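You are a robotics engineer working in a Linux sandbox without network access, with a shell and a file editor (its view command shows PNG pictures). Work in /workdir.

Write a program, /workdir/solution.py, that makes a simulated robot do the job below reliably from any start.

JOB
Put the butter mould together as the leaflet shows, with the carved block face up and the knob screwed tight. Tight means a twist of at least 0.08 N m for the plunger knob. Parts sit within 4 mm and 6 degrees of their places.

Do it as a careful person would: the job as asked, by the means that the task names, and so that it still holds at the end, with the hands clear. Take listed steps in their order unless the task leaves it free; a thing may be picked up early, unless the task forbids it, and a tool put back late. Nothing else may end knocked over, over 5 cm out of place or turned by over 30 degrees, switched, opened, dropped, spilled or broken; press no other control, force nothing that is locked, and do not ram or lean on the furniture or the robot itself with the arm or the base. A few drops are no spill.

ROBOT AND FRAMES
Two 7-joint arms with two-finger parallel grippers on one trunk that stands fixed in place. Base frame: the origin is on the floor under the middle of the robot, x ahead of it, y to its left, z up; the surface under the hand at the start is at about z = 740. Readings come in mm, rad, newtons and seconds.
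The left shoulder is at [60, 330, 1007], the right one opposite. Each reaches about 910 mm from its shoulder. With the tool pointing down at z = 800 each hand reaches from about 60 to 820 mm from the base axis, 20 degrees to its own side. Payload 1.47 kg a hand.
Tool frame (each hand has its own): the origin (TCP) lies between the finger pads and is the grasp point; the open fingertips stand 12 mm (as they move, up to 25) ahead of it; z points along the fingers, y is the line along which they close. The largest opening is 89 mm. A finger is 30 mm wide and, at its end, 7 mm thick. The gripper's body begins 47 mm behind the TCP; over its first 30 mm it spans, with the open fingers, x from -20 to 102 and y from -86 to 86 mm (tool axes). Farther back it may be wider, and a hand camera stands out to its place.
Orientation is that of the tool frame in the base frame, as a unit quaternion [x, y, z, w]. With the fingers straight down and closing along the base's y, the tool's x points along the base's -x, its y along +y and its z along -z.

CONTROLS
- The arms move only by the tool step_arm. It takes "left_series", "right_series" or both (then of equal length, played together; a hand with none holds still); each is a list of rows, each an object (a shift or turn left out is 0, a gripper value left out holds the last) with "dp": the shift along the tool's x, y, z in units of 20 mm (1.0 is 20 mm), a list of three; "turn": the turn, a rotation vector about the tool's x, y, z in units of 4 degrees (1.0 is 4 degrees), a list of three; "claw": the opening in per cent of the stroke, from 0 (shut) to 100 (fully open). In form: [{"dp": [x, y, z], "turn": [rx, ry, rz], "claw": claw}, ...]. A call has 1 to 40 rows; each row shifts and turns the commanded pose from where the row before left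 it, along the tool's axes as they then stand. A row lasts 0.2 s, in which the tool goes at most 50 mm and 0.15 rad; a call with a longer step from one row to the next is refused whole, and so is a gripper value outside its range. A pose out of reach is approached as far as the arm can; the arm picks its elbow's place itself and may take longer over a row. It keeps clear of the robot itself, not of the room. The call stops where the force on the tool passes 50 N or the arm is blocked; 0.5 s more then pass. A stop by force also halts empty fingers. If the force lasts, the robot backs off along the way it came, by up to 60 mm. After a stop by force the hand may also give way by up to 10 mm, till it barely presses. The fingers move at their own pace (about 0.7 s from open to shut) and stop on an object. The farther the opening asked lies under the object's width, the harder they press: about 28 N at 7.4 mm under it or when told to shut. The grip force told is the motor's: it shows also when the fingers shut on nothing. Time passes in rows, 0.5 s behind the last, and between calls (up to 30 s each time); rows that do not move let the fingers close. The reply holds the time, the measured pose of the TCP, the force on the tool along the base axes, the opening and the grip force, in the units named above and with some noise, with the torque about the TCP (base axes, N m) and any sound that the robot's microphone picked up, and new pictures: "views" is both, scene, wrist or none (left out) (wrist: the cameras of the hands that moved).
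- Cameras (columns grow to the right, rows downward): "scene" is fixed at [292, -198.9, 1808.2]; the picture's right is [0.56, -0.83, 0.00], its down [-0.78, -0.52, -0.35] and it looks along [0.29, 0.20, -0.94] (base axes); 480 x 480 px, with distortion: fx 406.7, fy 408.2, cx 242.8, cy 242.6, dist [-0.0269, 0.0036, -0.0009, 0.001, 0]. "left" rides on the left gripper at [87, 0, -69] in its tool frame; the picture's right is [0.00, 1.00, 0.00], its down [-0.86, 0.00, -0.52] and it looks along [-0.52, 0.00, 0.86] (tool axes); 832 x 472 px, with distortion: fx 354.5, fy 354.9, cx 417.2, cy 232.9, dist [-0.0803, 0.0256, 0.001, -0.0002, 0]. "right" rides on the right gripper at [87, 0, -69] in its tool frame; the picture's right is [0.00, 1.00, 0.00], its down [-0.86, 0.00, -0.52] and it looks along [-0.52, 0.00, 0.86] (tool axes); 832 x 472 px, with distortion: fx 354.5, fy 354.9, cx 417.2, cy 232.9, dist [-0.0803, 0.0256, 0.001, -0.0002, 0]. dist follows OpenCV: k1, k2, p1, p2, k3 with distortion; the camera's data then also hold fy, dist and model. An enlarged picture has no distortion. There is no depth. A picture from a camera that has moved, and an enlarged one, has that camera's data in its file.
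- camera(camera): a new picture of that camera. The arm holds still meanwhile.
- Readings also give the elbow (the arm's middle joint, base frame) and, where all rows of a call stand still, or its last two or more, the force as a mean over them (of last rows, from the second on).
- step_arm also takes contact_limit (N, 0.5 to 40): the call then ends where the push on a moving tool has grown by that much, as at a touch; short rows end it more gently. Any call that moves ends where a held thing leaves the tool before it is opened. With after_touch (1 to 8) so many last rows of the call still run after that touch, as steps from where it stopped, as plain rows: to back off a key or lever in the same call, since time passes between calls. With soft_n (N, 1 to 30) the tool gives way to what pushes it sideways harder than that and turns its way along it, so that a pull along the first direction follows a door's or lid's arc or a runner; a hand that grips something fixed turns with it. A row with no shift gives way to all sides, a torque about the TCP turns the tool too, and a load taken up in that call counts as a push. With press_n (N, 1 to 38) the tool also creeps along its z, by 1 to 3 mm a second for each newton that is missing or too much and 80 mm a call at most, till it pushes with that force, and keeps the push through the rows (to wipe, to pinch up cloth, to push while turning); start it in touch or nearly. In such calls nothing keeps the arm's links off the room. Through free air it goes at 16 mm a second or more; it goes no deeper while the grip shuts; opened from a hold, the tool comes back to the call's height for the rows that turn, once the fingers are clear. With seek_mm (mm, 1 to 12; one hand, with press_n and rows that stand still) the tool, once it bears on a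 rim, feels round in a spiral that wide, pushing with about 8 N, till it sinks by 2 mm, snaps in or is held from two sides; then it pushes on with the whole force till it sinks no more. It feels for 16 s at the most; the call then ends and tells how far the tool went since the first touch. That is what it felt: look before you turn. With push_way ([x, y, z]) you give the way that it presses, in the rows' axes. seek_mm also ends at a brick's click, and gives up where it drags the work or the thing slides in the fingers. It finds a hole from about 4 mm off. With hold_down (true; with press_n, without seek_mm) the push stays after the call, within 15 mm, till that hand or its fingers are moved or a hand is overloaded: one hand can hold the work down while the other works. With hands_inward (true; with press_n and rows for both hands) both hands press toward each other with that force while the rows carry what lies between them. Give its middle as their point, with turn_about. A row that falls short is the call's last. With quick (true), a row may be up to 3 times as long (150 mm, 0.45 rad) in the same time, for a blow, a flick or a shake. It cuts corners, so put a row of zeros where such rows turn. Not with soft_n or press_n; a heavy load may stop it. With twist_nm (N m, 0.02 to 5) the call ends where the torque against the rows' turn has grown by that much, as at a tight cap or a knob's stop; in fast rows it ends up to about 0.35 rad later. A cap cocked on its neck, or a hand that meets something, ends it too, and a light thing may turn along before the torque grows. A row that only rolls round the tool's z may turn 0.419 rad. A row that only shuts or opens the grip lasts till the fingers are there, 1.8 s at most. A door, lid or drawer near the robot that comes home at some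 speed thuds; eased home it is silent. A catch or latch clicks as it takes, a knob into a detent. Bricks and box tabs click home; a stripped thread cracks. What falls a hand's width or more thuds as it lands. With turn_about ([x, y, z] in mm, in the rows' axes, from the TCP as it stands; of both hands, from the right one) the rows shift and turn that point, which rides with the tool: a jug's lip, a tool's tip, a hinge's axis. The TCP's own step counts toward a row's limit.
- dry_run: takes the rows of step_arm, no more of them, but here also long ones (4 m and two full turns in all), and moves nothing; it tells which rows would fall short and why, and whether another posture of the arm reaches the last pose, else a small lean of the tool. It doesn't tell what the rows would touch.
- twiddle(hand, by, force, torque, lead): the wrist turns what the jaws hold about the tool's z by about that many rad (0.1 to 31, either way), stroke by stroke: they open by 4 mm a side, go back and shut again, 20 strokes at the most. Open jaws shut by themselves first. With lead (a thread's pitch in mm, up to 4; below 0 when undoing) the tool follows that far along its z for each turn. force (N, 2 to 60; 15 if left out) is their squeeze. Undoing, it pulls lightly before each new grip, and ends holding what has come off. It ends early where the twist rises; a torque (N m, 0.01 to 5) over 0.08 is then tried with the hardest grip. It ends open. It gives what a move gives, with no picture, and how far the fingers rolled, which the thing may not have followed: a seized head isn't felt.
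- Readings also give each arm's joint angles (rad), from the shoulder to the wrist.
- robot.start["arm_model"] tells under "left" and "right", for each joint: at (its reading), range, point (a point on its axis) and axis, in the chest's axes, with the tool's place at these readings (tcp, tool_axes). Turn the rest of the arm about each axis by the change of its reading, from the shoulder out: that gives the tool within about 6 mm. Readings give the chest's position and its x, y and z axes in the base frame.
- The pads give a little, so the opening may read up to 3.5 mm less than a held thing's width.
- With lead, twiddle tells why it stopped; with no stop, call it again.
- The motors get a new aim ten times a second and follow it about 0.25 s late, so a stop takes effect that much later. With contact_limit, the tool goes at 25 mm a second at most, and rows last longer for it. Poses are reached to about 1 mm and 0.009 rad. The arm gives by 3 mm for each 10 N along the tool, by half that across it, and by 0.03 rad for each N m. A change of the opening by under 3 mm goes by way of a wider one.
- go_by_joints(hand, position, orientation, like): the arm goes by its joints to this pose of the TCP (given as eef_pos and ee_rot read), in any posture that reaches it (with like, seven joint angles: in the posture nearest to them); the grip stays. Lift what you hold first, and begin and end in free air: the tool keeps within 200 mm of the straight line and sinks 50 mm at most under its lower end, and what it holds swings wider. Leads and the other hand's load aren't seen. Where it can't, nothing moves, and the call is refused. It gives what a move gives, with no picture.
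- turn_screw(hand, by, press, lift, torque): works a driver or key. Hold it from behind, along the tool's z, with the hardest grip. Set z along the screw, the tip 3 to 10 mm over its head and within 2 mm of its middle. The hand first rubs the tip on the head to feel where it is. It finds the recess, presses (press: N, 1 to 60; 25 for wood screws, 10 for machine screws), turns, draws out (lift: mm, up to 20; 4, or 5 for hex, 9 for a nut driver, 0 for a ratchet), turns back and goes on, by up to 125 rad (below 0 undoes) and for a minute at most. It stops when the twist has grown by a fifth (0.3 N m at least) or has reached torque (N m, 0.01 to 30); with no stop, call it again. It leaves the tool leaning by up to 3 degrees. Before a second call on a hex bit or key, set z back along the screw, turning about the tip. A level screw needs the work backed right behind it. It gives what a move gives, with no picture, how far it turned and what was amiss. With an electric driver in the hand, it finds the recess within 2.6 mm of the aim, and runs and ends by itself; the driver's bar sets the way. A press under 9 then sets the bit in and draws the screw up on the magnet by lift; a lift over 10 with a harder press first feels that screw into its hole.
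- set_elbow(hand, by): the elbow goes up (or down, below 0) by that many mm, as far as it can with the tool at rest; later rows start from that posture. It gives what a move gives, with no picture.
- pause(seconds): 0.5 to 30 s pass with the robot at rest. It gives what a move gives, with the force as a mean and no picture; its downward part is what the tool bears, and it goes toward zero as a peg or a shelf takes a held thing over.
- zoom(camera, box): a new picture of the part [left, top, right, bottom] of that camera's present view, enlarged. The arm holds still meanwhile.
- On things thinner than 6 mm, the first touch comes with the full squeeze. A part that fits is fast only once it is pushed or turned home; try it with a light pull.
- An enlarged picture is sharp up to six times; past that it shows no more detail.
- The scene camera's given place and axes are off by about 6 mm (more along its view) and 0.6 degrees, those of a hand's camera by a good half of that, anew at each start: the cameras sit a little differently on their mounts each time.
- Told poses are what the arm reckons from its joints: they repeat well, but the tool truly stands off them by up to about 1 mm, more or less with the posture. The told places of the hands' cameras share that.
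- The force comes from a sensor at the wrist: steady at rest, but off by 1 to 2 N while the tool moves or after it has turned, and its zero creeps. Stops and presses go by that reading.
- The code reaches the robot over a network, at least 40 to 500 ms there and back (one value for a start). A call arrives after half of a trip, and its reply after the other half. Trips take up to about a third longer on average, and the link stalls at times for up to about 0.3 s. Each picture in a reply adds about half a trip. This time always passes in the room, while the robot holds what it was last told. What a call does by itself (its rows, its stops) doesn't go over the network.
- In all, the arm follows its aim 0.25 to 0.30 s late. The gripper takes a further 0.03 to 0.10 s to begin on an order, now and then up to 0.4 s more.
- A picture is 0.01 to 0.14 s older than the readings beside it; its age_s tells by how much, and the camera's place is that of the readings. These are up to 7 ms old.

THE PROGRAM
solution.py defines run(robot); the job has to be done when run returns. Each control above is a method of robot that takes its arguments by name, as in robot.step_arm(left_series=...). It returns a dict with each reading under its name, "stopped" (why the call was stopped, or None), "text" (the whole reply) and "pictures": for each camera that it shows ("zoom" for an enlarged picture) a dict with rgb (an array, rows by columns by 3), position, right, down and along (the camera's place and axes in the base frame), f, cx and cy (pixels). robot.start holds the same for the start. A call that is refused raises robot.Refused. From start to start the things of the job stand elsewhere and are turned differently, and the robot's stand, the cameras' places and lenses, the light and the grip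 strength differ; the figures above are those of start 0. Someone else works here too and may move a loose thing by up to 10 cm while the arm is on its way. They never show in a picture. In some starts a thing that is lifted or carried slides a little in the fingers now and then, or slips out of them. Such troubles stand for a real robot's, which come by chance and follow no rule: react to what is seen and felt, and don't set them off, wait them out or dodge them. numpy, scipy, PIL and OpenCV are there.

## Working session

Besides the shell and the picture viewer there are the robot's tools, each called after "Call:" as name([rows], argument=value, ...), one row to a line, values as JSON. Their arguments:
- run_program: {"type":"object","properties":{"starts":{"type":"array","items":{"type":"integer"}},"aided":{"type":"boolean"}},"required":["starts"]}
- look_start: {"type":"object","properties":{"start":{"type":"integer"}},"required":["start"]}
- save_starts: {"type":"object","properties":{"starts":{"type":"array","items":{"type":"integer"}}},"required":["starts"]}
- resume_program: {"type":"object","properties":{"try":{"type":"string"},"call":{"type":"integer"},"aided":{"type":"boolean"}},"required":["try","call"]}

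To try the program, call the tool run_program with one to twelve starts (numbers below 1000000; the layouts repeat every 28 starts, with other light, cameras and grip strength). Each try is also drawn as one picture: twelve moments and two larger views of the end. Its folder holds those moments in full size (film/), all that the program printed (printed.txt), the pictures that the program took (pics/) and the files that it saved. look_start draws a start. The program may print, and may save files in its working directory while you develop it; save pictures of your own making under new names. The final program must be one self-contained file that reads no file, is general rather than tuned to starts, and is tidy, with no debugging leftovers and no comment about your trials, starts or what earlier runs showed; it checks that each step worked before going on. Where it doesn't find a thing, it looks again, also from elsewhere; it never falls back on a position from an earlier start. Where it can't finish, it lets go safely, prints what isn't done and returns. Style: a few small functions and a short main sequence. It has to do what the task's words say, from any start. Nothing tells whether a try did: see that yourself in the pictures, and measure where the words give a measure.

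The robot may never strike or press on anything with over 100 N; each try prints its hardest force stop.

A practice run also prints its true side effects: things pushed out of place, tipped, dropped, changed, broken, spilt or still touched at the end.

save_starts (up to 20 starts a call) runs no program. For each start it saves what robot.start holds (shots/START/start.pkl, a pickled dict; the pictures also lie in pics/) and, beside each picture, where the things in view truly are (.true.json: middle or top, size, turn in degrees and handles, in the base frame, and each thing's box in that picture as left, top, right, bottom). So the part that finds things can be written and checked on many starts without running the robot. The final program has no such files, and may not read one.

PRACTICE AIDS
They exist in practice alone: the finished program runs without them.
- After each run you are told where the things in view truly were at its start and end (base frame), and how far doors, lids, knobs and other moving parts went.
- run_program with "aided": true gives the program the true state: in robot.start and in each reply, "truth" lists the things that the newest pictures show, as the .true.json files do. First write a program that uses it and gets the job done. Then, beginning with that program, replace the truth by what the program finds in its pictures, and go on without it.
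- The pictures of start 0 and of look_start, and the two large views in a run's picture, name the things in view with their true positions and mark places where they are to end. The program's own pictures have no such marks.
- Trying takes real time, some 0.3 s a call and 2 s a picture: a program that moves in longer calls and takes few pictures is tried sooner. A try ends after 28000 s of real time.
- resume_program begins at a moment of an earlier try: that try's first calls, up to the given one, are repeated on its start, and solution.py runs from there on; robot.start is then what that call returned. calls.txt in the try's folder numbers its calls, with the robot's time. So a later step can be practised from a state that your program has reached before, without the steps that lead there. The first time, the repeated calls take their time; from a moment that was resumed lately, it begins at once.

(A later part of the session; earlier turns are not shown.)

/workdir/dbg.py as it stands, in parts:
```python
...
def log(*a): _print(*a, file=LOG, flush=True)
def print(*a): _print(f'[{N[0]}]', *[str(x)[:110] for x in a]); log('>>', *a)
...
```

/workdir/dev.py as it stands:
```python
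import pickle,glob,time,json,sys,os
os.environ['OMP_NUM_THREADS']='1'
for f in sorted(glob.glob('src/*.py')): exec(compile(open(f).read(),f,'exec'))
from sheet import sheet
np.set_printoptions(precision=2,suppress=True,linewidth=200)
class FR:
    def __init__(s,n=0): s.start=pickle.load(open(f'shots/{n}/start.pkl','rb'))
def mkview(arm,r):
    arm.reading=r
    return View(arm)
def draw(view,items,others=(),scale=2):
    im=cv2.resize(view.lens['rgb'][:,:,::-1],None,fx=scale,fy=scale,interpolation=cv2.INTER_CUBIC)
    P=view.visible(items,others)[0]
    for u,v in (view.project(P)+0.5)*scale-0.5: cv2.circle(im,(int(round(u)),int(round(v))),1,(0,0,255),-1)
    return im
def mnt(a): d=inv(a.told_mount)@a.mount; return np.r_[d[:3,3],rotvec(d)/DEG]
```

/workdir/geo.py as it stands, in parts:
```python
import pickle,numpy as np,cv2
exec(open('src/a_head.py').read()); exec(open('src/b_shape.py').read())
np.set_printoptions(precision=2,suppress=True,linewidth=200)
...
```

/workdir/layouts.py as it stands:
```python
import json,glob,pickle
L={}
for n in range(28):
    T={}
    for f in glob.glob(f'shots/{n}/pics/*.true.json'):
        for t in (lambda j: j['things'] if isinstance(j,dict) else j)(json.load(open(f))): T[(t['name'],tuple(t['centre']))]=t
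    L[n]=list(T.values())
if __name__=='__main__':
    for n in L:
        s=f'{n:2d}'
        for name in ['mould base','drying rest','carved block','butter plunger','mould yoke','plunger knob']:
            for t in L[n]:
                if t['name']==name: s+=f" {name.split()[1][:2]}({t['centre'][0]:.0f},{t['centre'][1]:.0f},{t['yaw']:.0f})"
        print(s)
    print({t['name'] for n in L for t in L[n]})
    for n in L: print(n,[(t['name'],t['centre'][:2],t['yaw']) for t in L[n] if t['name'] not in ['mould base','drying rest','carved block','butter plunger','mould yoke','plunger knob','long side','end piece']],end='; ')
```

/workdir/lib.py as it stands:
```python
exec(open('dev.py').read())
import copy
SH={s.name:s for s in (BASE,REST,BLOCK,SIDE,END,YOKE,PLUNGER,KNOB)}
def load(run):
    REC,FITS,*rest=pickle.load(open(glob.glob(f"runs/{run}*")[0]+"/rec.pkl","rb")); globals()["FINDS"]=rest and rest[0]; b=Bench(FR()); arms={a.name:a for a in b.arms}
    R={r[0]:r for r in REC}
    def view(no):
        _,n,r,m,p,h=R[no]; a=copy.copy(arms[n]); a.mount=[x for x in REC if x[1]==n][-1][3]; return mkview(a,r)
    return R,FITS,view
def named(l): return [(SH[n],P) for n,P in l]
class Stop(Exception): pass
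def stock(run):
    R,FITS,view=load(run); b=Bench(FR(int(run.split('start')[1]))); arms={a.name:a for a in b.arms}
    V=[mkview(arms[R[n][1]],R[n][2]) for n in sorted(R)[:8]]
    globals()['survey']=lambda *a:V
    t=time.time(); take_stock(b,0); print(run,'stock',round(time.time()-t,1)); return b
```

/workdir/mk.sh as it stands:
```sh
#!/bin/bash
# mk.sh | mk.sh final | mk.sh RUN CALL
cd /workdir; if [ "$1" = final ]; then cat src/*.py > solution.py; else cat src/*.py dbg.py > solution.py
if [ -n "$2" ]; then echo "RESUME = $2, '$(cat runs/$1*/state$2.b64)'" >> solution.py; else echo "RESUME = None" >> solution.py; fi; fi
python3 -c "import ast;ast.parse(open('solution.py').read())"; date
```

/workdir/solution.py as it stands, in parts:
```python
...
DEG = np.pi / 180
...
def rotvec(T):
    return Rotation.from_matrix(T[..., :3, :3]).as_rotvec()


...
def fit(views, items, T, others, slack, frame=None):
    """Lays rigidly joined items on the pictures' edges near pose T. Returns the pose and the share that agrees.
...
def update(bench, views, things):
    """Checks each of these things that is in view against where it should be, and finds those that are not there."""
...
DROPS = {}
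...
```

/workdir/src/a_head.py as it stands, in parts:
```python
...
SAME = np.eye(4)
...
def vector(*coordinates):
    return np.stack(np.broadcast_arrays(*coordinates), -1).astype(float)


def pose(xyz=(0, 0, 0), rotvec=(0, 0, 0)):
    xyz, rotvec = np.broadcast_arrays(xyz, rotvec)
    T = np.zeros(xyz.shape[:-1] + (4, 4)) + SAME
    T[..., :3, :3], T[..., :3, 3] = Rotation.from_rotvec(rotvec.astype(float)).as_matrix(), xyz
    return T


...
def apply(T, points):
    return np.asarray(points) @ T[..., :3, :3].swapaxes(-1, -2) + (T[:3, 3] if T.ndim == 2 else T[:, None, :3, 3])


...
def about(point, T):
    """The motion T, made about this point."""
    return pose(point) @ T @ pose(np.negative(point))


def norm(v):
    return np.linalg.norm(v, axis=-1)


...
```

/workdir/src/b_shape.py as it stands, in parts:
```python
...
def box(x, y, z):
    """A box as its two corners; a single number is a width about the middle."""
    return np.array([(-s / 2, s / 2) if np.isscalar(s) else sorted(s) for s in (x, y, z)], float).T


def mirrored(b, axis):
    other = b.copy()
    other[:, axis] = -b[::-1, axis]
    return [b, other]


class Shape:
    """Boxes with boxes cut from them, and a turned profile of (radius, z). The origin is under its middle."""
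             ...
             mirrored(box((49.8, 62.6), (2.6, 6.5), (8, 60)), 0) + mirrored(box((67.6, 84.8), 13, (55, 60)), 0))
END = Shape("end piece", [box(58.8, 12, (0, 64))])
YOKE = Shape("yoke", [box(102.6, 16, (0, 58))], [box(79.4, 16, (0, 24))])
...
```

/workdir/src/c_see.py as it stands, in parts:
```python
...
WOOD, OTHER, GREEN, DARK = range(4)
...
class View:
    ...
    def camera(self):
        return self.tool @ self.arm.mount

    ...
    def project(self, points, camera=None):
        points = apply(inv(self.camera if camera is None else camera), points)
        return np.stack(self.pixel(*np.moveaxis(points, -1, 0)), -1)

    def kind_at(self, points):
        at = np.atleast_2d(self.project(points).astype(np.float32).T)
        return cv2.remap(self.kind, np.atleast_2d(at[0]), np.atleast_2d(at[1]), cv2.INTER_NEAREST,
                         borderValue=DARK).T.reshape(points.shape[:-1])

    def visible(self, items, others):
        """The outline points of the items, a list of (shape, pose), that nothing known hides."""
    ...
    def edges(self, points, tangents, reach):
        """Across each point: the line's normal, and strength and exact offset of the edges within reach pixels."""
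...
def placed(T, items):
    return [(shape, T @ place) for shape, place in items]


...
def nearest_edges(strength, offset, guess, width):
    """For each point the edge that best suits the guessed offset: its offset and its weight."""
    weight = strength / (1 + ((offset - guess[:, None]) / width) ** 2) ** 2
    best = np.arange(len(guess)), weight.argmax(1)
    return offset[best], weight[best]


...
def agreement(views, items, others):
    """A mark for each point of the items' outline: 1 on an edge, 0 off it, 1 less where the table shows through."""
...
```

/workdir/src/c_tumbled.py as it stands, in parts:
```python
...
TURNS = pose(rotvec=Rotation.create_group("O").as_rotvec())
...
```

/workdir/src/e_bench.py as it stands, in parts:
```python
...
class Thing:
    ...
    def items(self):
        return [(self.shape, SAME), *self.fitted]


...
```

View /workdir/runs/022_start10/pics/008_zoom.png

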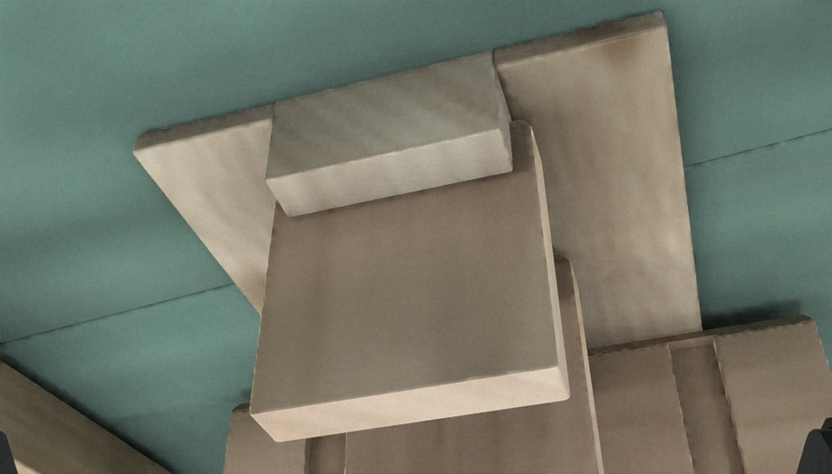

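```bash
cd /workdir && cat > t13.py <<'EOF'
exec(open('lib.py').read())
J=json.load(open('runs/022_start10/pics/008_zoom.json')); print({k:v for k,v in J.items()})
im=cv2.imread('runs/022_start10/pics/008_zoom.png')
a=cv2.resize(im[100:320,470:620],None,fx=4,fy=4,interpolation=cv2.INTER_CUBIC)
a=np.uint8(np.clip((a.astype(float)-40)*1.6,0,255))
R,FITS,view=load('021'); v=view(84); f=[f for f in FITS if f[0]==84][0]
b=draw(v,placed(f[3],named(f[1])),scale=4); u,w=(v.project(apply(f[3],(0,0,20)))*4).astype(int)
c=cv2.resize(v.lens['rgb'][:,:,::-1],None,fx=4,fy=4,interpolation=cv2.INTER_CUBIC)
cv2.imwrite('v/a.png',np.hstack([a,b[w-440:w+440,u-200:u+200],c[w-440:w+440,u-200:u+200]]))
EOF
python3 t13.py
```

```text
{'position': [310.6, 405.7, 895.2], 'right': [0.3746, 0.9273, 0.0019], 'down': [0.5808, -0.2363, 0.779], 'along': [0.7228, -0.2907, -0.6271], 'f': 915.7, 'cx': 413.7, 'cy': 236.8, 'age_s': 0.043}
```

View /workdir/v/a.png

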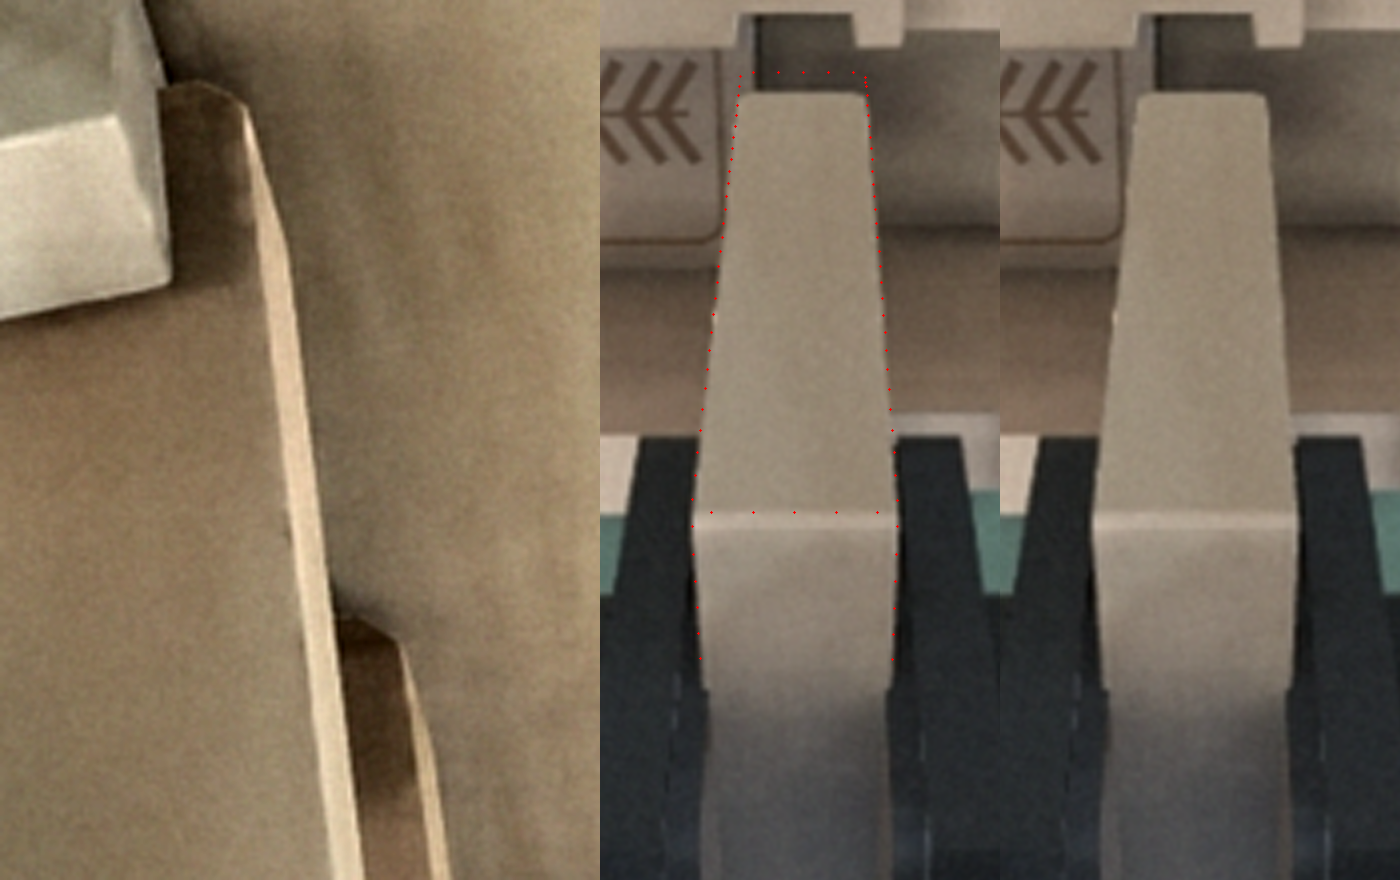

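```bash
cd /workdir && python3 - <<'EOF'
s=open('src/b_shape.py').read()
s=s.replace('END = Shape("end piece", [box(58.8, 12, (0, 64))])','END = Shape("end piece", [box(58.8, 12, (0, 64))], mirrored(box((26.6, 29.4), 12, (0, 2.8)), 0))')
open('src/b_shape.py','w').write(s)
EOF
cat > t13.py <<'EOF'
exec(open('lib.py').read())
for run in ('021','020_start24'):
  R,FITS,view=load(run)
  for f in FITS:
    if f[1][0][0]=='end piece' and R[f[0]][4] and len(f[5])==2 and f[5][0][0]>1:
        v=view(f[0]); U,s=fit([v],named(f[1]),f[2],named(f[4]),*f[5]); d=inv(f[2])@U; print(f[0],round(s,2),d[:3,3],rotvec(d)/DEG)
EOF
python3 t13.py; ./mk.sh; cat >> solution.py <<'EOF'
DROPS.update({'block': [(0.3, 30, 0)], 'side': [(0.6, 10, 15)], 'end piece': [(0.55, 0, 15)], 'yoke': [(0.4, 0, 20)], 'plunger': [(0.3, 30, 25)], 'knob': [(0.5, 0, 20)]})
EOF
```

```text
84 0.9 [ 0.8  -0.06  0.7 ] [-0.06 -0.89  0.01]
102 0.89 [ 1.02 -0.03 -0.4 ] [-0.04 -0.44 -0.02]
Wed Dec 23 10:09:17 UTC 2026
```

Call:
run_program(starts=[13], aided=true)

```text
start 13: the program ran to its end; ended at 991 s after 407 calls; force stops 0; side effects: none; picture: runs/023_start13/film.png
truly, at the start (base frame, mm): mould base middle [558.0, 107.0, 755.0], turned -12.0 degrees; carved block middle [417.0, -240.0, 748.0], turned 43.0 degrees; long side middle [582.0, 343.0, 776.0], turned 79.0 degrees; end piece middle [484.0, 362.0, 778.0], turned -101.0 degrees; mould yoke middle [611.0, -52.0, 769.0], turned 47.0 degrees; long side middle [631.0, 334.0, 776.0], turned 79.0 degrees; end piece middle [533.0, 353.0, 778.0], turned -101.0 degrees; mould yoke middle [659.0, -154.0, 769.0], turned -153.0 degrees; butter plunger middle [740.0, 95.0, 779.0], turned 76.0 degrees; plunger knob middle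 [648.0, -325.0, 759.0], turned -130.0 degrees; drying rest middle [557.0, 348.0, 752.0], turned -101.0 degrees
truly, at the end (base frame, mm): mould base middle [462.0, 39.0, 755.0], turned -12.0 degrees; long side middle [455.0, 7.0, 792.0], turned -12.0 degrees; end piece middle [406.0, 52.0, 802.0], turned -102.0 degrees; mould yoke middle [536.0, 24.0, 822.0], turned 78.0 degrees; long side middle [468.0, 72.0, 792.0], turned 168.0 degrees; end piece middle [516.0, 27.0, 802.0], turned 78.0 degrees; mould yoke middle [387.0, 55.0, 822.0], turned -102.0 degrees; butter plunger middle [461.0, 40.0, 821.0], turned -11.0 degrees; plunger knob middle [461.0, 40.0, 869.0], turned 29.0 degrees; drying rest middle [557.0, 348.0, 752.0], turned -101.0 degrees
[41] the block slipped out
[73] the side slipped out
[153] the end piece slipped out
[171] the end piece slipped out
[239] the yoke slipped out
[247] no hand can take the block
[256] no hand can take the block
[264] no hand can take the block
[339] the plunger slipped out
[372] the knob slipped out
real 1298 cpu 105
```

```bash
cd /workdir; cat > lg2.sh <<'EOF'
#!/bin/bash
# key events of a run
grep 'FIND\|truth found\|plan \|^>>\|TEST\|== state\|jiggle\|drag\|fit update.* 0\.[0-7]' /workdir/runs/$1*/log.txt | sed 's/array(//g; s/  */ /g; s/\[ /[/g' | cut -c1-${2:-150}
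EOF
chmod +x lg2.sh; ./lg2.sh 023
```

```text
== state 19 place_base () cpu 26
== state 30 fit_part block cpu 27
 TEST DROP
>> the block slipped out
== state 41 recover () cpu 27
 fit update 43 base 0.96 [-0.18 0.03 -0.12] [0.01 0. -0.21]
 fit update 43 plunger 0.90 [-0.24 -1.11 0.49] [-0.29 -0.32 0.12]
 fit update 43 yoke 0.95 [-0.06 -0.18 -0.99] [-0.17 0.04 0.08]
 fit update 43 yoke 0.92 [-0.34 -0.49 0.24] [-0.48 0.09 -0.48]
 fit update 43 knob 0.84 [-0.03 0.1 -0.11] [-0.11 -0.07 0. ]
 FIND [43, 45, 47, 49] block 0.95 [427.37 -169.4 748.53] near [426.61 -170.11 789.68] cpu 5
 truth found block off [0.63 -0.6 -0.53] tilt 0 mine 0.3 yaw 32.0 mine -147.8
== state 49 fit_part block cpu 33
== state 62 fit_part side cpu 34
 TEST DROP
>> the side slipped out
== state 73 recover () cpu 34
 fit update 75 base 0.95 [-0.31 0.27 -0.39] [0.05 -0.07 0.08]
 fit update 75 rest 0.93 [0.15 0.31 -0.33] [0.2 -0. 0.1]
 fit update 75 plunger 0.86 [0.27 -0.93 -0.47] [-0.91 -0.03 0.11]
 fit update 75 yoke 0.92 [0.3 -0.94 -0.4 ] [-0.37 -0.05 0.55]
 fit update 75 block 0.94 [-0.07 -0.11 -0.21] [0.22 -0.31 -0.17]
 FIND [75, 77, 79, 81] side 0.87 [485.03 181.58 745.98] near [500.16 152.4 823.92] cpu 7
 truth found side off [-0.03 0.42 0.02] tilt 90 mine 87.2 yaw 21.0 mine 21.3
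== state 81 fit_part side cpu 43
 plan side [485.03 181.58 748.33] up [-0. -1. 0.05] -> ('right', 60, 'lean', 42, 48, [510., 210., 830.]), 'up', [-1., 0., 0.])) cpu 1
== state 96 fit_part side cpu 45
 plan side [510. 210. 830.] up [-1. 0. 0.] -> ('left', 13, 'lean', 32, 58, [600., 150., 770.]), 'up', [0., 0., 1.])) cpu 0
== state 113 fit_part side cpu 46
== state 128 fit_part side cpu 46
== state 143 fit_part end piece cpu 47
 TEST DROP
>> the end piece slipped out
== state 153 recover () cpu 48
 fit update 156 base 0.95 [-1.23 0.18 -0.14] [-0.07 0.11 0.05]
 fit update 156 rest 0.94 [0.55 -0.5 -0.09] [-0.01 -0.05 0.01]
 fit update 156 plunger 0.85 [-0.14 0.12 0.62] [-1.02 -0.22 -0.27]
 fit update 156 yoke 0.84 [0.32 -0.77 -0.29] [-0.39 0. 0.1 ]
 fit update 156 block 0.88 [0.02 0.24 0.2 ] [0.23 0.2 0.14]
 fit update 156 side 0.94 [-0. -0.3 -0.09] [-0.43 -0.2 0.01]
 fit update 156 side 0.93 [0.01 0.41 0.33] [0.29 -0.03 0.05]
 FIND [156, 158, 160, 162] end piece 0.82 [437.9 180.3 746.05] near [445.4 204.17 783.76] cpu 4
 truth found end piece off [0.1 0.7 -0.05] tilt 90 mine 88.8 yaw 163.0 mine -17.2
== state 162 fit_part end piece cpu 54
 plan end piece [437.9 180.3 746. ] up [-0. 1. 0.] -> ('right', 64, 'lean', 30, 60, [360. , 300. , 769.4]), 'up', [-1., 0., 0.])) cpu 1
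>> the end piece slipped out
== state 171 recover () cpu 56
 fit update 175 base 0.96 [-0.05 -0.74 0.45] [0.02 0.13 0.15]
 fit update 175 rest 0.91 [-0.52 0.44 -1. ] [0.08 -0.21 0. ]
 fit update 175 side 0.95 [-0.07 -1.38 0.18] [-0.52 0.01 -0.33]
 fit update 175 side 0.94 [0.1 -0.22 0.83] [-0.13 -0.07 -0.05]
 FIND [175, 177, 179, 181] end piece 0.86 [408.08 295.53 746.48] near [370.06 285.86 787.21] cpu 4
 truth found end piece off [-0.08 0.47 -0.48] tilt 90 mine 89.5 yaw 103.0 mine -76.7
== state 181 fit_part end piece cpu 61
 plan end piece [408.08 295.53 746. ] up [0. 1. 0.] -> ('right', 58.8, 'lean', 32, 58, [360., 330., 772.]), 'up', [0., 0., 1.])) cpu 0
== state 195 fit_part end piece cpu 62
== state 212 fit_part end piece cpu 63
== state 228 fit_part yoke cpu 64
 TEST DROP
>> the yoke slipped out
== state 239 recover () cpu 64
 fit update 241 base 0.88 [0.25 0.95 -0.39] [0.3 -0.05 -0.03]
 fit update 241 rest 0.94 [0.01 -0.21 -0.63] [0.01 0.18 -0.07]
 fit update 241 plunger 0.86 [-0.12 -0.15 0.62] [-0.3 -0.58 -0.07]
 fit update 241 yoke 0.92 [-0.54 1.11 -0.27] [0.11 0.18 0.26]
 fit update 241 block 0.84 [4.91 0.34 -0.65] [0.08 -0.2 0.27]
 fit update 241 side 0.91 [0.39 1.38 -0.34] [0. 0.13 0.37]
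 fit update 241 side 0.89 [0.3 -0.58 -0.36] [-0.37 -0.03 -0.03]
 fit update 241 end piece 0.89 [1.16 0.27 0.03] [0.36 -0.05 0.19]
 FIND [241, 243, 245, 247] yoke 0.96 [553.01 -76.9 768.67] near [547.13 -65.62 843.83] cpu 4
 truth found yoke off [-0.01 -0.1 0.33] tilt 0 mine 1.0 yaw -117.0 mine 63.4
== state 247 fit_part block cpu 70
 plan block [457.24 40.44 773.35] up [0. 0. 1.] -> None cpu 1
>> no hand can take the block
== state 247 recover () cpu 71
 fit update 250 base 0.93 [-0.26 -0.6 0.36] [-0.17 -0.06 0.08]
 fit update 250 rest 0.91 [0.87 -0.31 0.34] [0.05 -0.09 0.01]
 fit update 250 plunger 0.91 [1.12 -0.43 0.39] [-0.76 0.02 -0.02]
 fit update 250 yoke 0.92 [0.59 -0.53 0.19] [-0.2 -0.12 0.09]
 fit update 250 yoke 0.91 [0.36 -0.33 -0.23] [-0.48 0.45 0.11]
 fit update 250 block 0.94 [-0.24 -0.56 -0.19] [0.33 -0.13 -0.25]
 fit update 250 side 0.92 [0.03 -0.26 0.44] [-0.13 0.02 0.05]
 fit update 250 side 0.92 [-0.19 0.79 0.37] [0.4 0.04 -0.08]
 fit update 250 end piece 0.93 [1.09 -0.9 0.39] [-0.41 0.03 0.03]
 fit update 250 end piece 0.91 [-0.33 -0.2 0.07] [-0.25 -0.1 0.01]
== state 256 fit_part block cpu 73
 plan block [457.61 40.99 773.16] up [0. 0. 1.] -> None cpu 0
>> no hand can take the block
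== state 256 recover () cpu 74
 fit update 258 base 0.94 [0.66 0.17 -0.49] [0.17 -0.04 -0.06]
 fit update 258 rest 0.91 [-1.31 -0.8 -0.78] [-0.12 0.13 0.09]
 fit update 258 plunger 0.90 [0.16 -0.49 -0.71] [-0.48 -0.19 -0.04]
 fit update 258 yoke 0.94 [-0.14 -0.09 0.07] [-0.62 -0.15 0.07]
 fit update 258 yoke 0.91 [-0.79 -0.07 -0.78] [-0.45 0.25 -0.01]
 fit update 258 block 0.91 [0.56 0.25 -0.97] [0.5 0.26 -0.21]
 fit update 258 side 0.92 [-0.22 -0.27 -0.71] [-0.29 0.13 -0.05]
 fit update 258 side 0.89 [0.19 -0.05 -0.62] [0.32 -0.19 0.01]
 fit update 258 end piece 0.91 [0.25 -0.38 0.2 ] [-0.32 0.03 -0.05]
 fit update 258 end piece 0.91 [-0.08 0.24 -0.04] [0.28 -0.03 -0.01]
== state 264 fit_part block cpu 76
 plan block [457. 40.94 772.19] up [-0. 0. 1.] -> None cpu 0
>> no hand can take the block
== state 264 recover () cpu 76
 fit update 266 base 0.94 [-0.51 0.11 -0.29] [0.09 0.08 0.02]
 fit update 266 rest 0.92 [0.93 0.82 -0.38] [0.2 -0.03 -0.21]
 fit update 266 plunger 0.88 [-0.24 -0.46 0.03] [-0.58 -0.05 0.14]
 fit update 266 yoke 0.92 [0.62 -0.36 -0.09] [-0.47 -0.13 -0.01]
 fit update 266 block 0.93 [-5.27 0.09 0.21] [0.37 0.38 0.08]
 fit update 266 side 0.94 [0.07 0.17 -0.35] [-0.03 -0.02 -0.02]
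 fit update 266 side 0.93 [-0.05 -0.46 -0.3 ] [-0.36 0.02 0.01]
 fit update 266 end piece 0.91 [-0.13 0.78 -0.3 ] [0.23 0.02 0.17]
 fit update 266 end piece 0.93 [0.2 -0.09 -0.2 ] [-0.06 -0.14 -0.03]
== state 272 fit_part yoke cpu 79
 plan yoke [553.31 -76.88 769. ] up [0. -0. 1.] -> ('right', 16, 'lean', 3, 3, [630., -150., 769.]), 'up', [0., 0., 1.])) cpu 1
== state 285 fit_part yoke cpu 80
== state 300 fit_part yoke cpu 81
== state 315 fit_part plunger cpu 82
 plan plunger [739.93 95.24 779.5 ] up [0. -0. 1.] -> ('left', 24, 'lean', 8, 8, [690. , 90. , 779.5]), 'up', [0., 0., 1.])) cpu 2
== state 329 fit_part plunger cpu 84
 TEST DROP
>> the plunger slipped out
== state 339 recover () cpu 84
 fit update 341 base 0.89 [-0.56 -0.31 -0.41] [0.04 0.05 -0. ]
 fit update 341 rest 0.93 [-0.04 0.65 -0.28] [0.28 -0.15 0.09]
 fit update 341 block 0.89 [-0.05 0.2 -0.97] [-0.25 0.17 -0.01]
 fit update 341 side 0.87 [-0.52 0.89 0.84] [-0.72 0.58 -0.15]
 fit update 341 side 0.91 [0.14 -0.22 -0.23] [-0.25 -0.18 0.03]
 fit update 341 yoke 0.83 [-0.03 -0.41 -0.27] [-0.15 -0.09 0.05]
 fit update 341 yoke 0.90 [-0.29 0.27 -0.01] [0.24 0.4 -0.09]
 FIND [341, 343, 345, 347] plunger 0.88 [655.32 106.39 780.07] near [645.03 89.31 877.03] cpu 6
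 truth found plunger off [0.68 -0.39 -1.07] tilt 0 mine 0.4 yaw 61.0 mine 60.8
== state 347 fit_part plunger cpu 93
== state 361 fit_part knob cpu 94
 TEST DROP
>> the knob slipped out
== state 372 recover () cpu 94
 fit update 374 base 0.87 [0.32 0.49 0.49] [-0.28 -0.08 -0.18]
 fit update 374 side 0.88 [0.57 -0.73 0.25] [0.15 0.15 0.53]
 fit update 374 yoke 0.88 [-0.58 -0.24 0.52] [-0.1 0.15 0.41]
 FIND [374, 376, 378, 380] knob 0.85 [559.26 -147.62 760.04] near [558.81 -149.04 771.24] cpu 6
 truth found knob off [0.74 -0.38 -1.04] tilt 0 mine 0.6 yaw -104.0 mine -36.3
== state 380 fit_part knob cpu 102
 fit update 400 base 0.92 [0.15 -0.38 -0.43] [-0.24 0.14 0.06]
 fit update 400 rest 0.91 [-0.66 -0.95 -0.52] [-0.08 0.22 0.02]
 fit update 400 knob 0.82 [-0.4 -0.03 0.17] [-0.18 0.32 0. ]
 fit update 400 side 0.90 [-1.2 -0.54 -0.74] [0.2 0.46 -0.14]
 fit update 400 side 0.91 [0.55 -0.04 -0.47] [-0.18 -0.3 -0.01]
 fit update 400 yoke 0.92 [-0.52 0.52 -0.5 ] [0.46 0.02 -0.33]
 fit update 400 yoke 0.90 [0.39 0.54 -0.3 ] [0.28 0. -0.65]
 fit update 400 plunger 0.87 [-0.47 -0.68 0.26] [-0.24 0.24 0.84]
```

```bash
cd /workdir && grep 'truth held end' runs/023*/log.txt | cut -c1-120; sed -n '/== state 162/,/== state 171/p' runs/023*/log.txt | cut -c1-170; echo; cat runs/02[13]*/log.txt | awk '$1=="fit"{k=$2" "$4; for(i=4;i<=6;i++) if($i ~ /^[01]\.[0-9][0-9]$/){v=$i;break}; if(!(k in m)||v<m[k])m[k]=v; n[k]++} END{for(k in m)printf "%s:%s(%d) ", k,m[k],n[k]}'
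```

```text
   truth held end piece off [-0.21 -0.15 -0.  ] tilt 0 mine 0.0 yaw -101.0 mine -100.8
   truth held end piece off [-0.42  0.83 -0.  ] tilt 90 mine 90.0 yaw 163.0 mine -17.2
   truth held end piece off [ 0.6   0.29 -0.  ] tilt 90 mine 90.0 yaw 103.0 mine -76.9
   truth held end piece off [-0.37 -0.03  0.6 ] tilt 0 mine 0.2 yaw -20.0 mine 160.1
   truth held end piece off [0.69 0.61 0.  ] tilt 0 mine 0.0 yaw -20.0 mine 159.9
   truth held end piece off [ 0.27  0.12 -0.33] tilt 0 mine 0.3 yaw -102.0 mine 78.3
   truth held end piece off [-0.46  0.86 -0.  ] tilt 0 mine 0.0 yaw -101.0 mine -100.9
   truth held end piece off [ 0.22 -0.26  0.24] tilt 0 mine 0.3 yaw 78.0 mine 78.0
== state 162 fit_part end piece cpu 54
   plan end piece [437.9 180.3 746. ] up [-0.  1.  0.] -> ('right', 64, 'lean', 30, 60, array([360. , 300. , 769.4]), 'up', array([-1.,  0.,  0.])) cpu 1
163 344s/442 l shift_part/pick/travel/make_room/park/go 12 [ 399.9  429.7 1029.8] F [ 0.3 -0.4  0.1] M [ 0.07  0.03 -0.02] w 88.8 0.1  
164 350s/448 r shift_part/pick/travel 28 [407.  190.5 864.3] F [0.3 0.1 0.3] M [-0.01  0.04 -0.02] w 80.4 0.1  
165 352s/449 r shift_part/pick/travel/go 5 [407.  190.1 801.6] F [0.3 0.  0.4] M [ 0.    0.07 -0.01] w 80.4 0.0  
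   fit pick 166 end piece 0.90 [ 0.54 -0.61 -0.03] [ 0.   -0.02 -0.  ]
167 355s/453 r shift_part/pick/feel 9 [428.2 183.8 762.9] F [ 0.   0.1 -0.2] M [-0.02 -0.03  0.  ] w 80.4 0.0  
168 357s/455 r shift_part/pick/grip 2 [427.5 184.4 765.1] F [-0.7  0.8  3.7] M [-0.05  0.08 -0.03] w 64.1 25.5  
   truth held end piece off [-0.42  0.83 -0.  ] tilt 90 mine 90.0 yaw 163.0 mine -17.2
   fit pick 169 end piece 0.84 [-0.06 -0.48 -0.48] [-0.02 -0.22  0.1 ]
170 359s/459 r shift_part/set_down/travel/go 2 [428.7 183.8 782.2] F [ 0.  -0.1 -0.3] M [ 0.03 -0.02  0.01] w 64.1 24.5  
171 364s/465 r shift_part/set_down/travel 22 [362.6 269.2 800.7] F [-0.7  0.  -0.3] M [ 0.03 -0.09 -0.08] w 54.0 0.1 stopped in row 21 (right hand): the held thing left t
>> the end piece slipped out
== state 171 recover () cpu 56

361 0.83:0.83(1) update end:0.89(7) 109 piece:0.88(1) sight_base base:0.82(36) update rest:0.91(10) 212 piece:0.88(1) 128 0.96:0.96(1) 142 0.88:0.88(1) refit_hold block:0.93(4) 75 0.95:0.95(1) 300 0.90:0.90(1) update base:0.87(12) pick knob:0.81(8) 157 0.76:0.76(1) pick side:0.88(14) pick block:0.93(6) 228 piece:0.87(1) update knob:0.82(2) refit_hold knob:0.76(6) pick plunger:0.74(8) 125 0.89:0.89(1) update plunger:0.85(8) refit_hold plunger:0.78(6) pick end:0.84(14) refit_hold end:0.79(10) 58 0.93:0.93(1) 43 0.98:0.98(1) 143 0.93:0.93(1) 62 0.97:0.97(1) pick yoke:0.83(12) 93 piece:0.87(1) update block:0.84(7) update side:0.87(19) refit_hold side:0.86(12) 315 0.92:0.92(1) update yoke:0.83(18) refit_hold yoke:0.89(10) pick base:0.84(4) 
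```

```bash
cd /workdir && cat > t13.py <<'EOF'
exec(open('lib.py').read())
R,FITS,view=load(sys.argv[1])
for nos,name,near,oth,U,share in FINDS:
    if name not in ('end piece','block','side'): continue
    V=[view(n) for n in nos]; sh=SH[name]; oth=named(oth); size=np.ptp(sh.bounds,axis=0); out=[]
    for F in [T for T in TURNS if norm(abs(T[:3,:3]@size)-size)<10]:
        T=U@about(sh.middle,F); T,s=fit(V,[(sh,SAME)],T,oth,(1.5,1.5,1.5,2,2,2),pose(apply(T,sh.middle)))
        out.append(f'{F[2,2]:.0f}:{(agreement(V,[(sh,T)],oth)-.5).sum():.0f}')
    print(name,nos[0],*out)
    if name=='end piece':
        v=view(nos[-1]+4 if nos[0]==156 else 185) if 0 else None
EOF
python3 t13.py 023; grep 'fit pick.*end' runs/023*/log.txt | cut -c1-60
```

```text
block 43 -1:166 -1:166 1:348 1:345
side 75 -1:60 -1:185 1:95 1:224
end piece 156 -1:110 -1:110 1:113 1:113 -0:31 -0:39 0:31 0:39
end piece 175 -1:112 -1:112 1:129 1:129 -0:78 -0:46 0:78 0:46
   fit pick 146 end piece 0.90 [-0.31 -0.43 -0.05] [-0.   -0
   fit pick 149 end piece 0.90 [-0.5  -0.28  0.23] [ 0.02 -0
   fit pick 166 end piece 0.90 [ 0.54 -0.61 -0.03] [ 0.   -0
   fit pick 169 end piece 0.84 [-0.06 -0.48 -0.48] [-0.02 -0
   fit pick 185 end piece 0.86 [-0.22 -0.03  0.62] [-0.  -0.
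   fit pick 188 end piece 0.87 [-0.22 -0.44 -1.23] [-0.01  0
   fit pick 199 end piece 0.92 [0.44 0.81 0.06] [ 0.    0.  
   fit pick 202 end piece 0.88 [-1.25 -0.67  0.23] [-0.01  0
   fit pick 215 end piece 0.90 [ 0.32 -0.11 -0.09] [-0.   -0
   fit pick 218 end piece 0.90 [ 0.26 -0.7  -0.14] [ 0.06  0
```

```bash
cd /workdir && cat > t13.py <<'EOF'
exec(open('lib.py').read())
CH=Shape('c',edges=[np.multiply(l,(sx,sy,1)) for sx in(-1,1) for sy in(-1,1) for l in [[(26.6,6,0),(29.4,6,2.8),(1,1,-1)],[(26.6,0,0),(26.6,6,0),(.5,0,-2)],[(29.4,0,2.8),(29.4,6,2.8),(2,0,-.5)]]])
SQ=Shape('c',edges=[np.multiply(l,(sx,sy,1)) for sx in(-1,1) for sy in(-1,1) for l in [[(27,6,64),(29.4,6,64),(0,1,1)],[(29.4,6,61.6),(29.4,6,64),(1,1,0)],[(29.4,0,64),(29.4,6,64),(1,0,1)]]])
FL=about(END.middle,pose(rotvec=(np.pi,0,0)))
def sc(v,T,oth):
    P,Tg,O=v.visible([(CH,T),(SQ,T)],oth+[(END,T)])
    if len(P)<2: return 0
    _,st,off=v.edges(P,Tg,3); w=nearest_edges(st,off,np.zeros(len(P)),1.2)[1]
    return ((w/.3).clip(0,1)-.5).sum()
for run in ('023','021'):
  R,FITS,view=load(run)
  for nos,name,near,oth,U,share in FINDS:
    if name=='end piece': print('find',[round(sc(view(n),U,named(oth))-sc(view(n),U@FL,named(oth)),1) for n in nos])
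  for f in FITS:
    if f[1][0][0]=='end piece' and len(f[5])==1 and f[5][0][2]<1:
        v=view(f[0]); oth=named(f[4]); T=f[3]
        T2,s2=fit([v],[(END,SAME)],T@FL,oth,(1,1,.5,.2,.2,.5)); T1,s1=fit([v],[(END,SAME)],T,oth,(1,1,.5,.2,.2,.5))
        sup=lambda T:(agreement([v],[(END,T)],oth)-.5).sum()
        print(f[0],'up',round(T[2,2]),f'share {s1-s2:.2f} support {sup(T1)-sup(T2):.1f} corners {sc(v,T1,oth):.1f} {sc(v,T2,oth):.1f}')
EOF
python3 t13.py
```

```text
find [np.float64(1.4), np.float64(2.0), np.float64(1.0), np.float64(4.3)]
find [np.float64(-0.9), np.float64(3.4), np.float64(4.4), np.float64(5.6)]
146 up 1 share 0.07 support -7.5 corners 9.8 1.9
149 up 1 share 0.10 support -5.8 corners 6.2 -1.9
166 up 0 share 0.03 support 3.8 corners 2.3 1.2
169 up 0 share 0.01 support -1.4 corners 1.6 -1.6
185 up 0 share 0.08 support -7.9 corners 5.6 -8.9
188 up 0 share 0.21 support 8.6 corners 7.4 -5.6
199 up 1 share 0.04 support -14.1 corners 10.3 3.9
202 up 1 share 0.08 support -8.3 corners 6.9 2.5
215 up 1 share 0.04 support -13.4 corners 10.5 7.1
218 up 1 share 0.06 support -10.7 corners 7.1 9.9
78 up 1 share 0.04 support -17.6 corners 9.4 11.7
81 up 1 share 0.07 support -6.9 corners 4.7 -4.1
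96 up 1 share 0.04 support -17.1 corners 8.9 11.4
99 up 1 share 0.06 support -10.8 corners 6.0 0.4
```

```bash
cd /workdir && cat > t13.py <<'EOF'
exec(open('lib.py').read())
D=[np.multiply([(26.6,6,0),(29.4,6,2.8),(1,1,-1)],(sx,sy,1)) for sx in(-1,1) for sy in(-1,1)]
mk=lambda e:Shape("end piece", [box(58.8, 12, (0, 64))], mirrored(box((26.6, 29.4), 12, (0, 2.8)), 0),edges=e)
E2=mk(D); E3=mk(D*3); E4=mk(D*3); L=norm(E4.edges[:,0]-E4.edges[:,1]); inner=(abs(abs(E4.edges[:,:2,0])-26.6)<.01)&(abs(E4.edges[:,:2,2]-2.8)<.01); E4.edges=E4.edges[~inner.any(1)]
FL=about(END.middle,pose(rotvec=(np.pi,0,0)))
R,FITS,view=load('023')
for nos,name,near,oth,U,share in FINDS:
    if name!='end piece': continue
    V=[view(n) for n in nos]; oth=named(oth)
    for E in (END,E2,E3,E4):
        r=[]
        for T in (U,U@FL):
            T,s=fit(V,[(E,SAME)],T,oth,(1.5,1.5,1.5,2,2,2),pose(apply(T,E.middle))); r.append((agreement(V,[(E,T)],oth)-.5).sum())
        print(round(r[0]-r[1],1),end=' ')
    print()
EOF
python3 t13.py
```

```text
2.3 0.1 -1.9 -5.0 
17.0 16.1 11.8 7.7 
```

```bash
cd /workdir && cat > t13.py <<'EOF'
exec(open('lib.py').read())
FL=about(END.middle,pose(rotvec=(np.pi,0,0)))
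R,FITS,view=load('023')
def wood(v,T,d):
    c=vector(*np.ix_((-29.4+d,29.4-d),np.linspace(-5.5,5.5,6),(d,64-d))).reshape(-1,3)
    k=v.kind_at(apply(T,c)).reshape(-1,2); return (k==GREEN).sum(0)-(k==WOOD).sum(0)
C=[(nos,named(oth),U) for nos,name,near,oth,U,share in FINDS if name=='end piece']
C+=[([166],C[0][1],C[0][2]),([185],C[1][1],C[1][2])]
ims=[]
for nos,oth,U in C:
    V=[view(n) for n in nos]
    for T in (U,U@FL):
        T,s=fit(V,[(END,SAME)],T,oth,(1.5,1.5,1.5,2,2,2),pose(apply(T,END.middle)))
        print(nos[0],[[int(-np.diff(wood(v,T,d))[0]) for v in V] for d in (0.3,0.6,1)])
    v=V[0]; u,w=(v.project(apply(U,END.middle))).astype(int); r=70 if len(nos)>1 else 130
    ims.append(cv2.resize(v.lens['rgb'][max(w-r,0):w+r,u-r:u+r,::-1],(400,400),interpolation=cv2.INTER_CUBIC))
cv2.imwrite('v/a.png',np.hstack(ims))
EOF
python3 t13.py
```

```text
156 [[-6, -1, 4, 6], [-5, 0, 6, 5], [-3, 2, 3, 3]]
156 [[6, 2, -4, -6], [5, -2, -6, -4], [3, -3, -3, -5]]
175 [[3, 1, 6, 3], [6, 4, 4, 1], [6, 1, 5, 0]]
175 [[-3, 0, -7, -2], [-7, -2, -5, -2], [-7, -1, -4, 0]]
166 [[3], [4], [3]]
166 [[-3], [-4], [-3]]
185 [[-6], [2], [2]]
185 [[13], [9], [1]]
```

View /workdir/v/a.png

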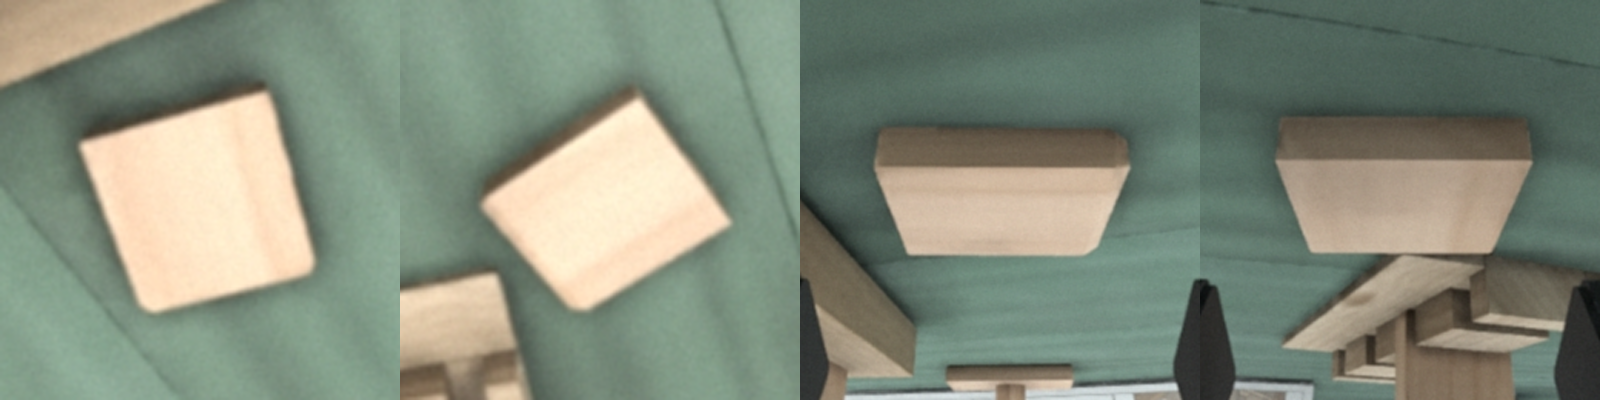

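```bash
cd /workdir && cat > t13.py <<'EOF'
exec(open('lib.py').read())
FL=about(END.middle,pose(rotvec=(np.pi,0,0)))
R,FITS,view=load('023')
BX=Shape('b',[box(58.8,12,(0,64))])
def wood(v,T,d):
    c=vector(*np.ix_((-29.4+d,29.4-d),np.linspace(-5.5,5.5,6),(d,64-d))).reshape(-1,3)
    k=v.kind_at(apply(T,c)).reshape(-1,2); return (k==GREEN).sum(0)-(k==WOOD).sum(0)
C=[(nos,named(oth),U) for nos,name,near,oth,U,share in FINDS if name=='end piece']
for nos,oth,U in C:
    V=[view(n) for n in nos]; sup=[]
    for v in V:
        r=[]
        for T in (U,U@FL):
            T,s=fit([v],[(END,SAME)],T,oth,(.7,.7,.7,.3,.3,.3),pose(apply(T,END.middle))); r.append((agreement([v],[(END,T)],oth)-.5).sum())
        T,s=fit([v],[(BX,SAME)],U,oth,(.7,.7,.7,.3,.3,.3),pose(apply(U,END.middle)))
        print(nos[0],round(r[0]-r[1],1),[int(-np.diff(wood(v,T,d))[0]) for d in (0.2,0.5,0.8,1.1)])
EOF
python3 t13.py
```

```text
156 0.0 [-6, -6, -5, -2]
156 -0.1 [1, 1, 4, 5]
156 1.3 [6, 7, 8, 5]
156 3.4 [8, 7, 6, 3]
175 -1.8 [1, 4, 5, 6]
175 -0.1 [4, 1, 4, 2]
175 7.4 [10, 7, 6, 4]
175 5.3 [2, 0, 0, -1]
```

```bash
cd /workdir && cat > t13.py <<'EOF'
exec(open('lib.py').read())
R,FITS,view=load('023')
BX=Shape('b',[box(58.8,12,(0,64))])
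def col(v,T,d):
    y=6*np.sign(apply(inv(T),v.camera[:3,3])[1])
    c=[apply(T,vector(*np.ix_((-29.4+i,29.4-i),[y],(i,64-i))).reshape(-1,3)) for i in (d,4)]
    at=v.project(np.array(c)).astype(np.float32); t=cv2.remap(v.tone,at[...,0],at[...,1],cv2.INTER_LINEAR)
    return norm(t[0]-t[1]).reshape(2,2).sum(0)
C=[(nos,named(oth),U) for nos,name,near,oth,U,share in FINDS if name=='end piece']
C+=[([166],C[0][1],C[0][2]),([185],C[1][1],C[1][2])]
for nos,oth,U in C:
    for v in [view(n) for n in nos]:
        T,s=fit([v],[(BX,SAME)],U,oth,(.7,.7,.7,.3,.3,.3),pose(apply(U,END.middle)))
        print(nos[0],*[col(v,T,d).round(1) for d in (0.6,0.9,1.2)],'|',col(v,U,0.9).round(1))
EOF
python3 t13.py
```

```text
156 [11.3 10.2] [10.1  7.7] [8.5 5.5] | [10.6  6.5]
156 [12.1 10.4] [10.8  8. ] [9.4 5.9] | [10.3  8.8]
156 [14.5  8.9] [12.7  7. ] [10.5  5.1] | [11.6  8. ]
156 [12.1  8.2] [11.2  6.5] [9.7 5. ] | [11.3  5.7]
175 [11.5  6.8] [10.1  5.1] [8.7 3.8] | [10.2  5.3]
175 [11.7  6.7] [10.2  4.9] [8.7 3.4] | [9.3 5.8]
175 [13.3  6.6] [12.1  4.8] [10.5  3.6] | [11.5  5.8]
175 [12.4  7.1] [11.4  5.6] [10.2  4.1] | [11.6  5.1]
166 [6.  6.6] [5.  4.8] [4.1 3.9] | [ 5.4 10.3]
185 [7.7 5.6] [6.5 3.7] [5.5 2.7] | [7.  4.2]
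```

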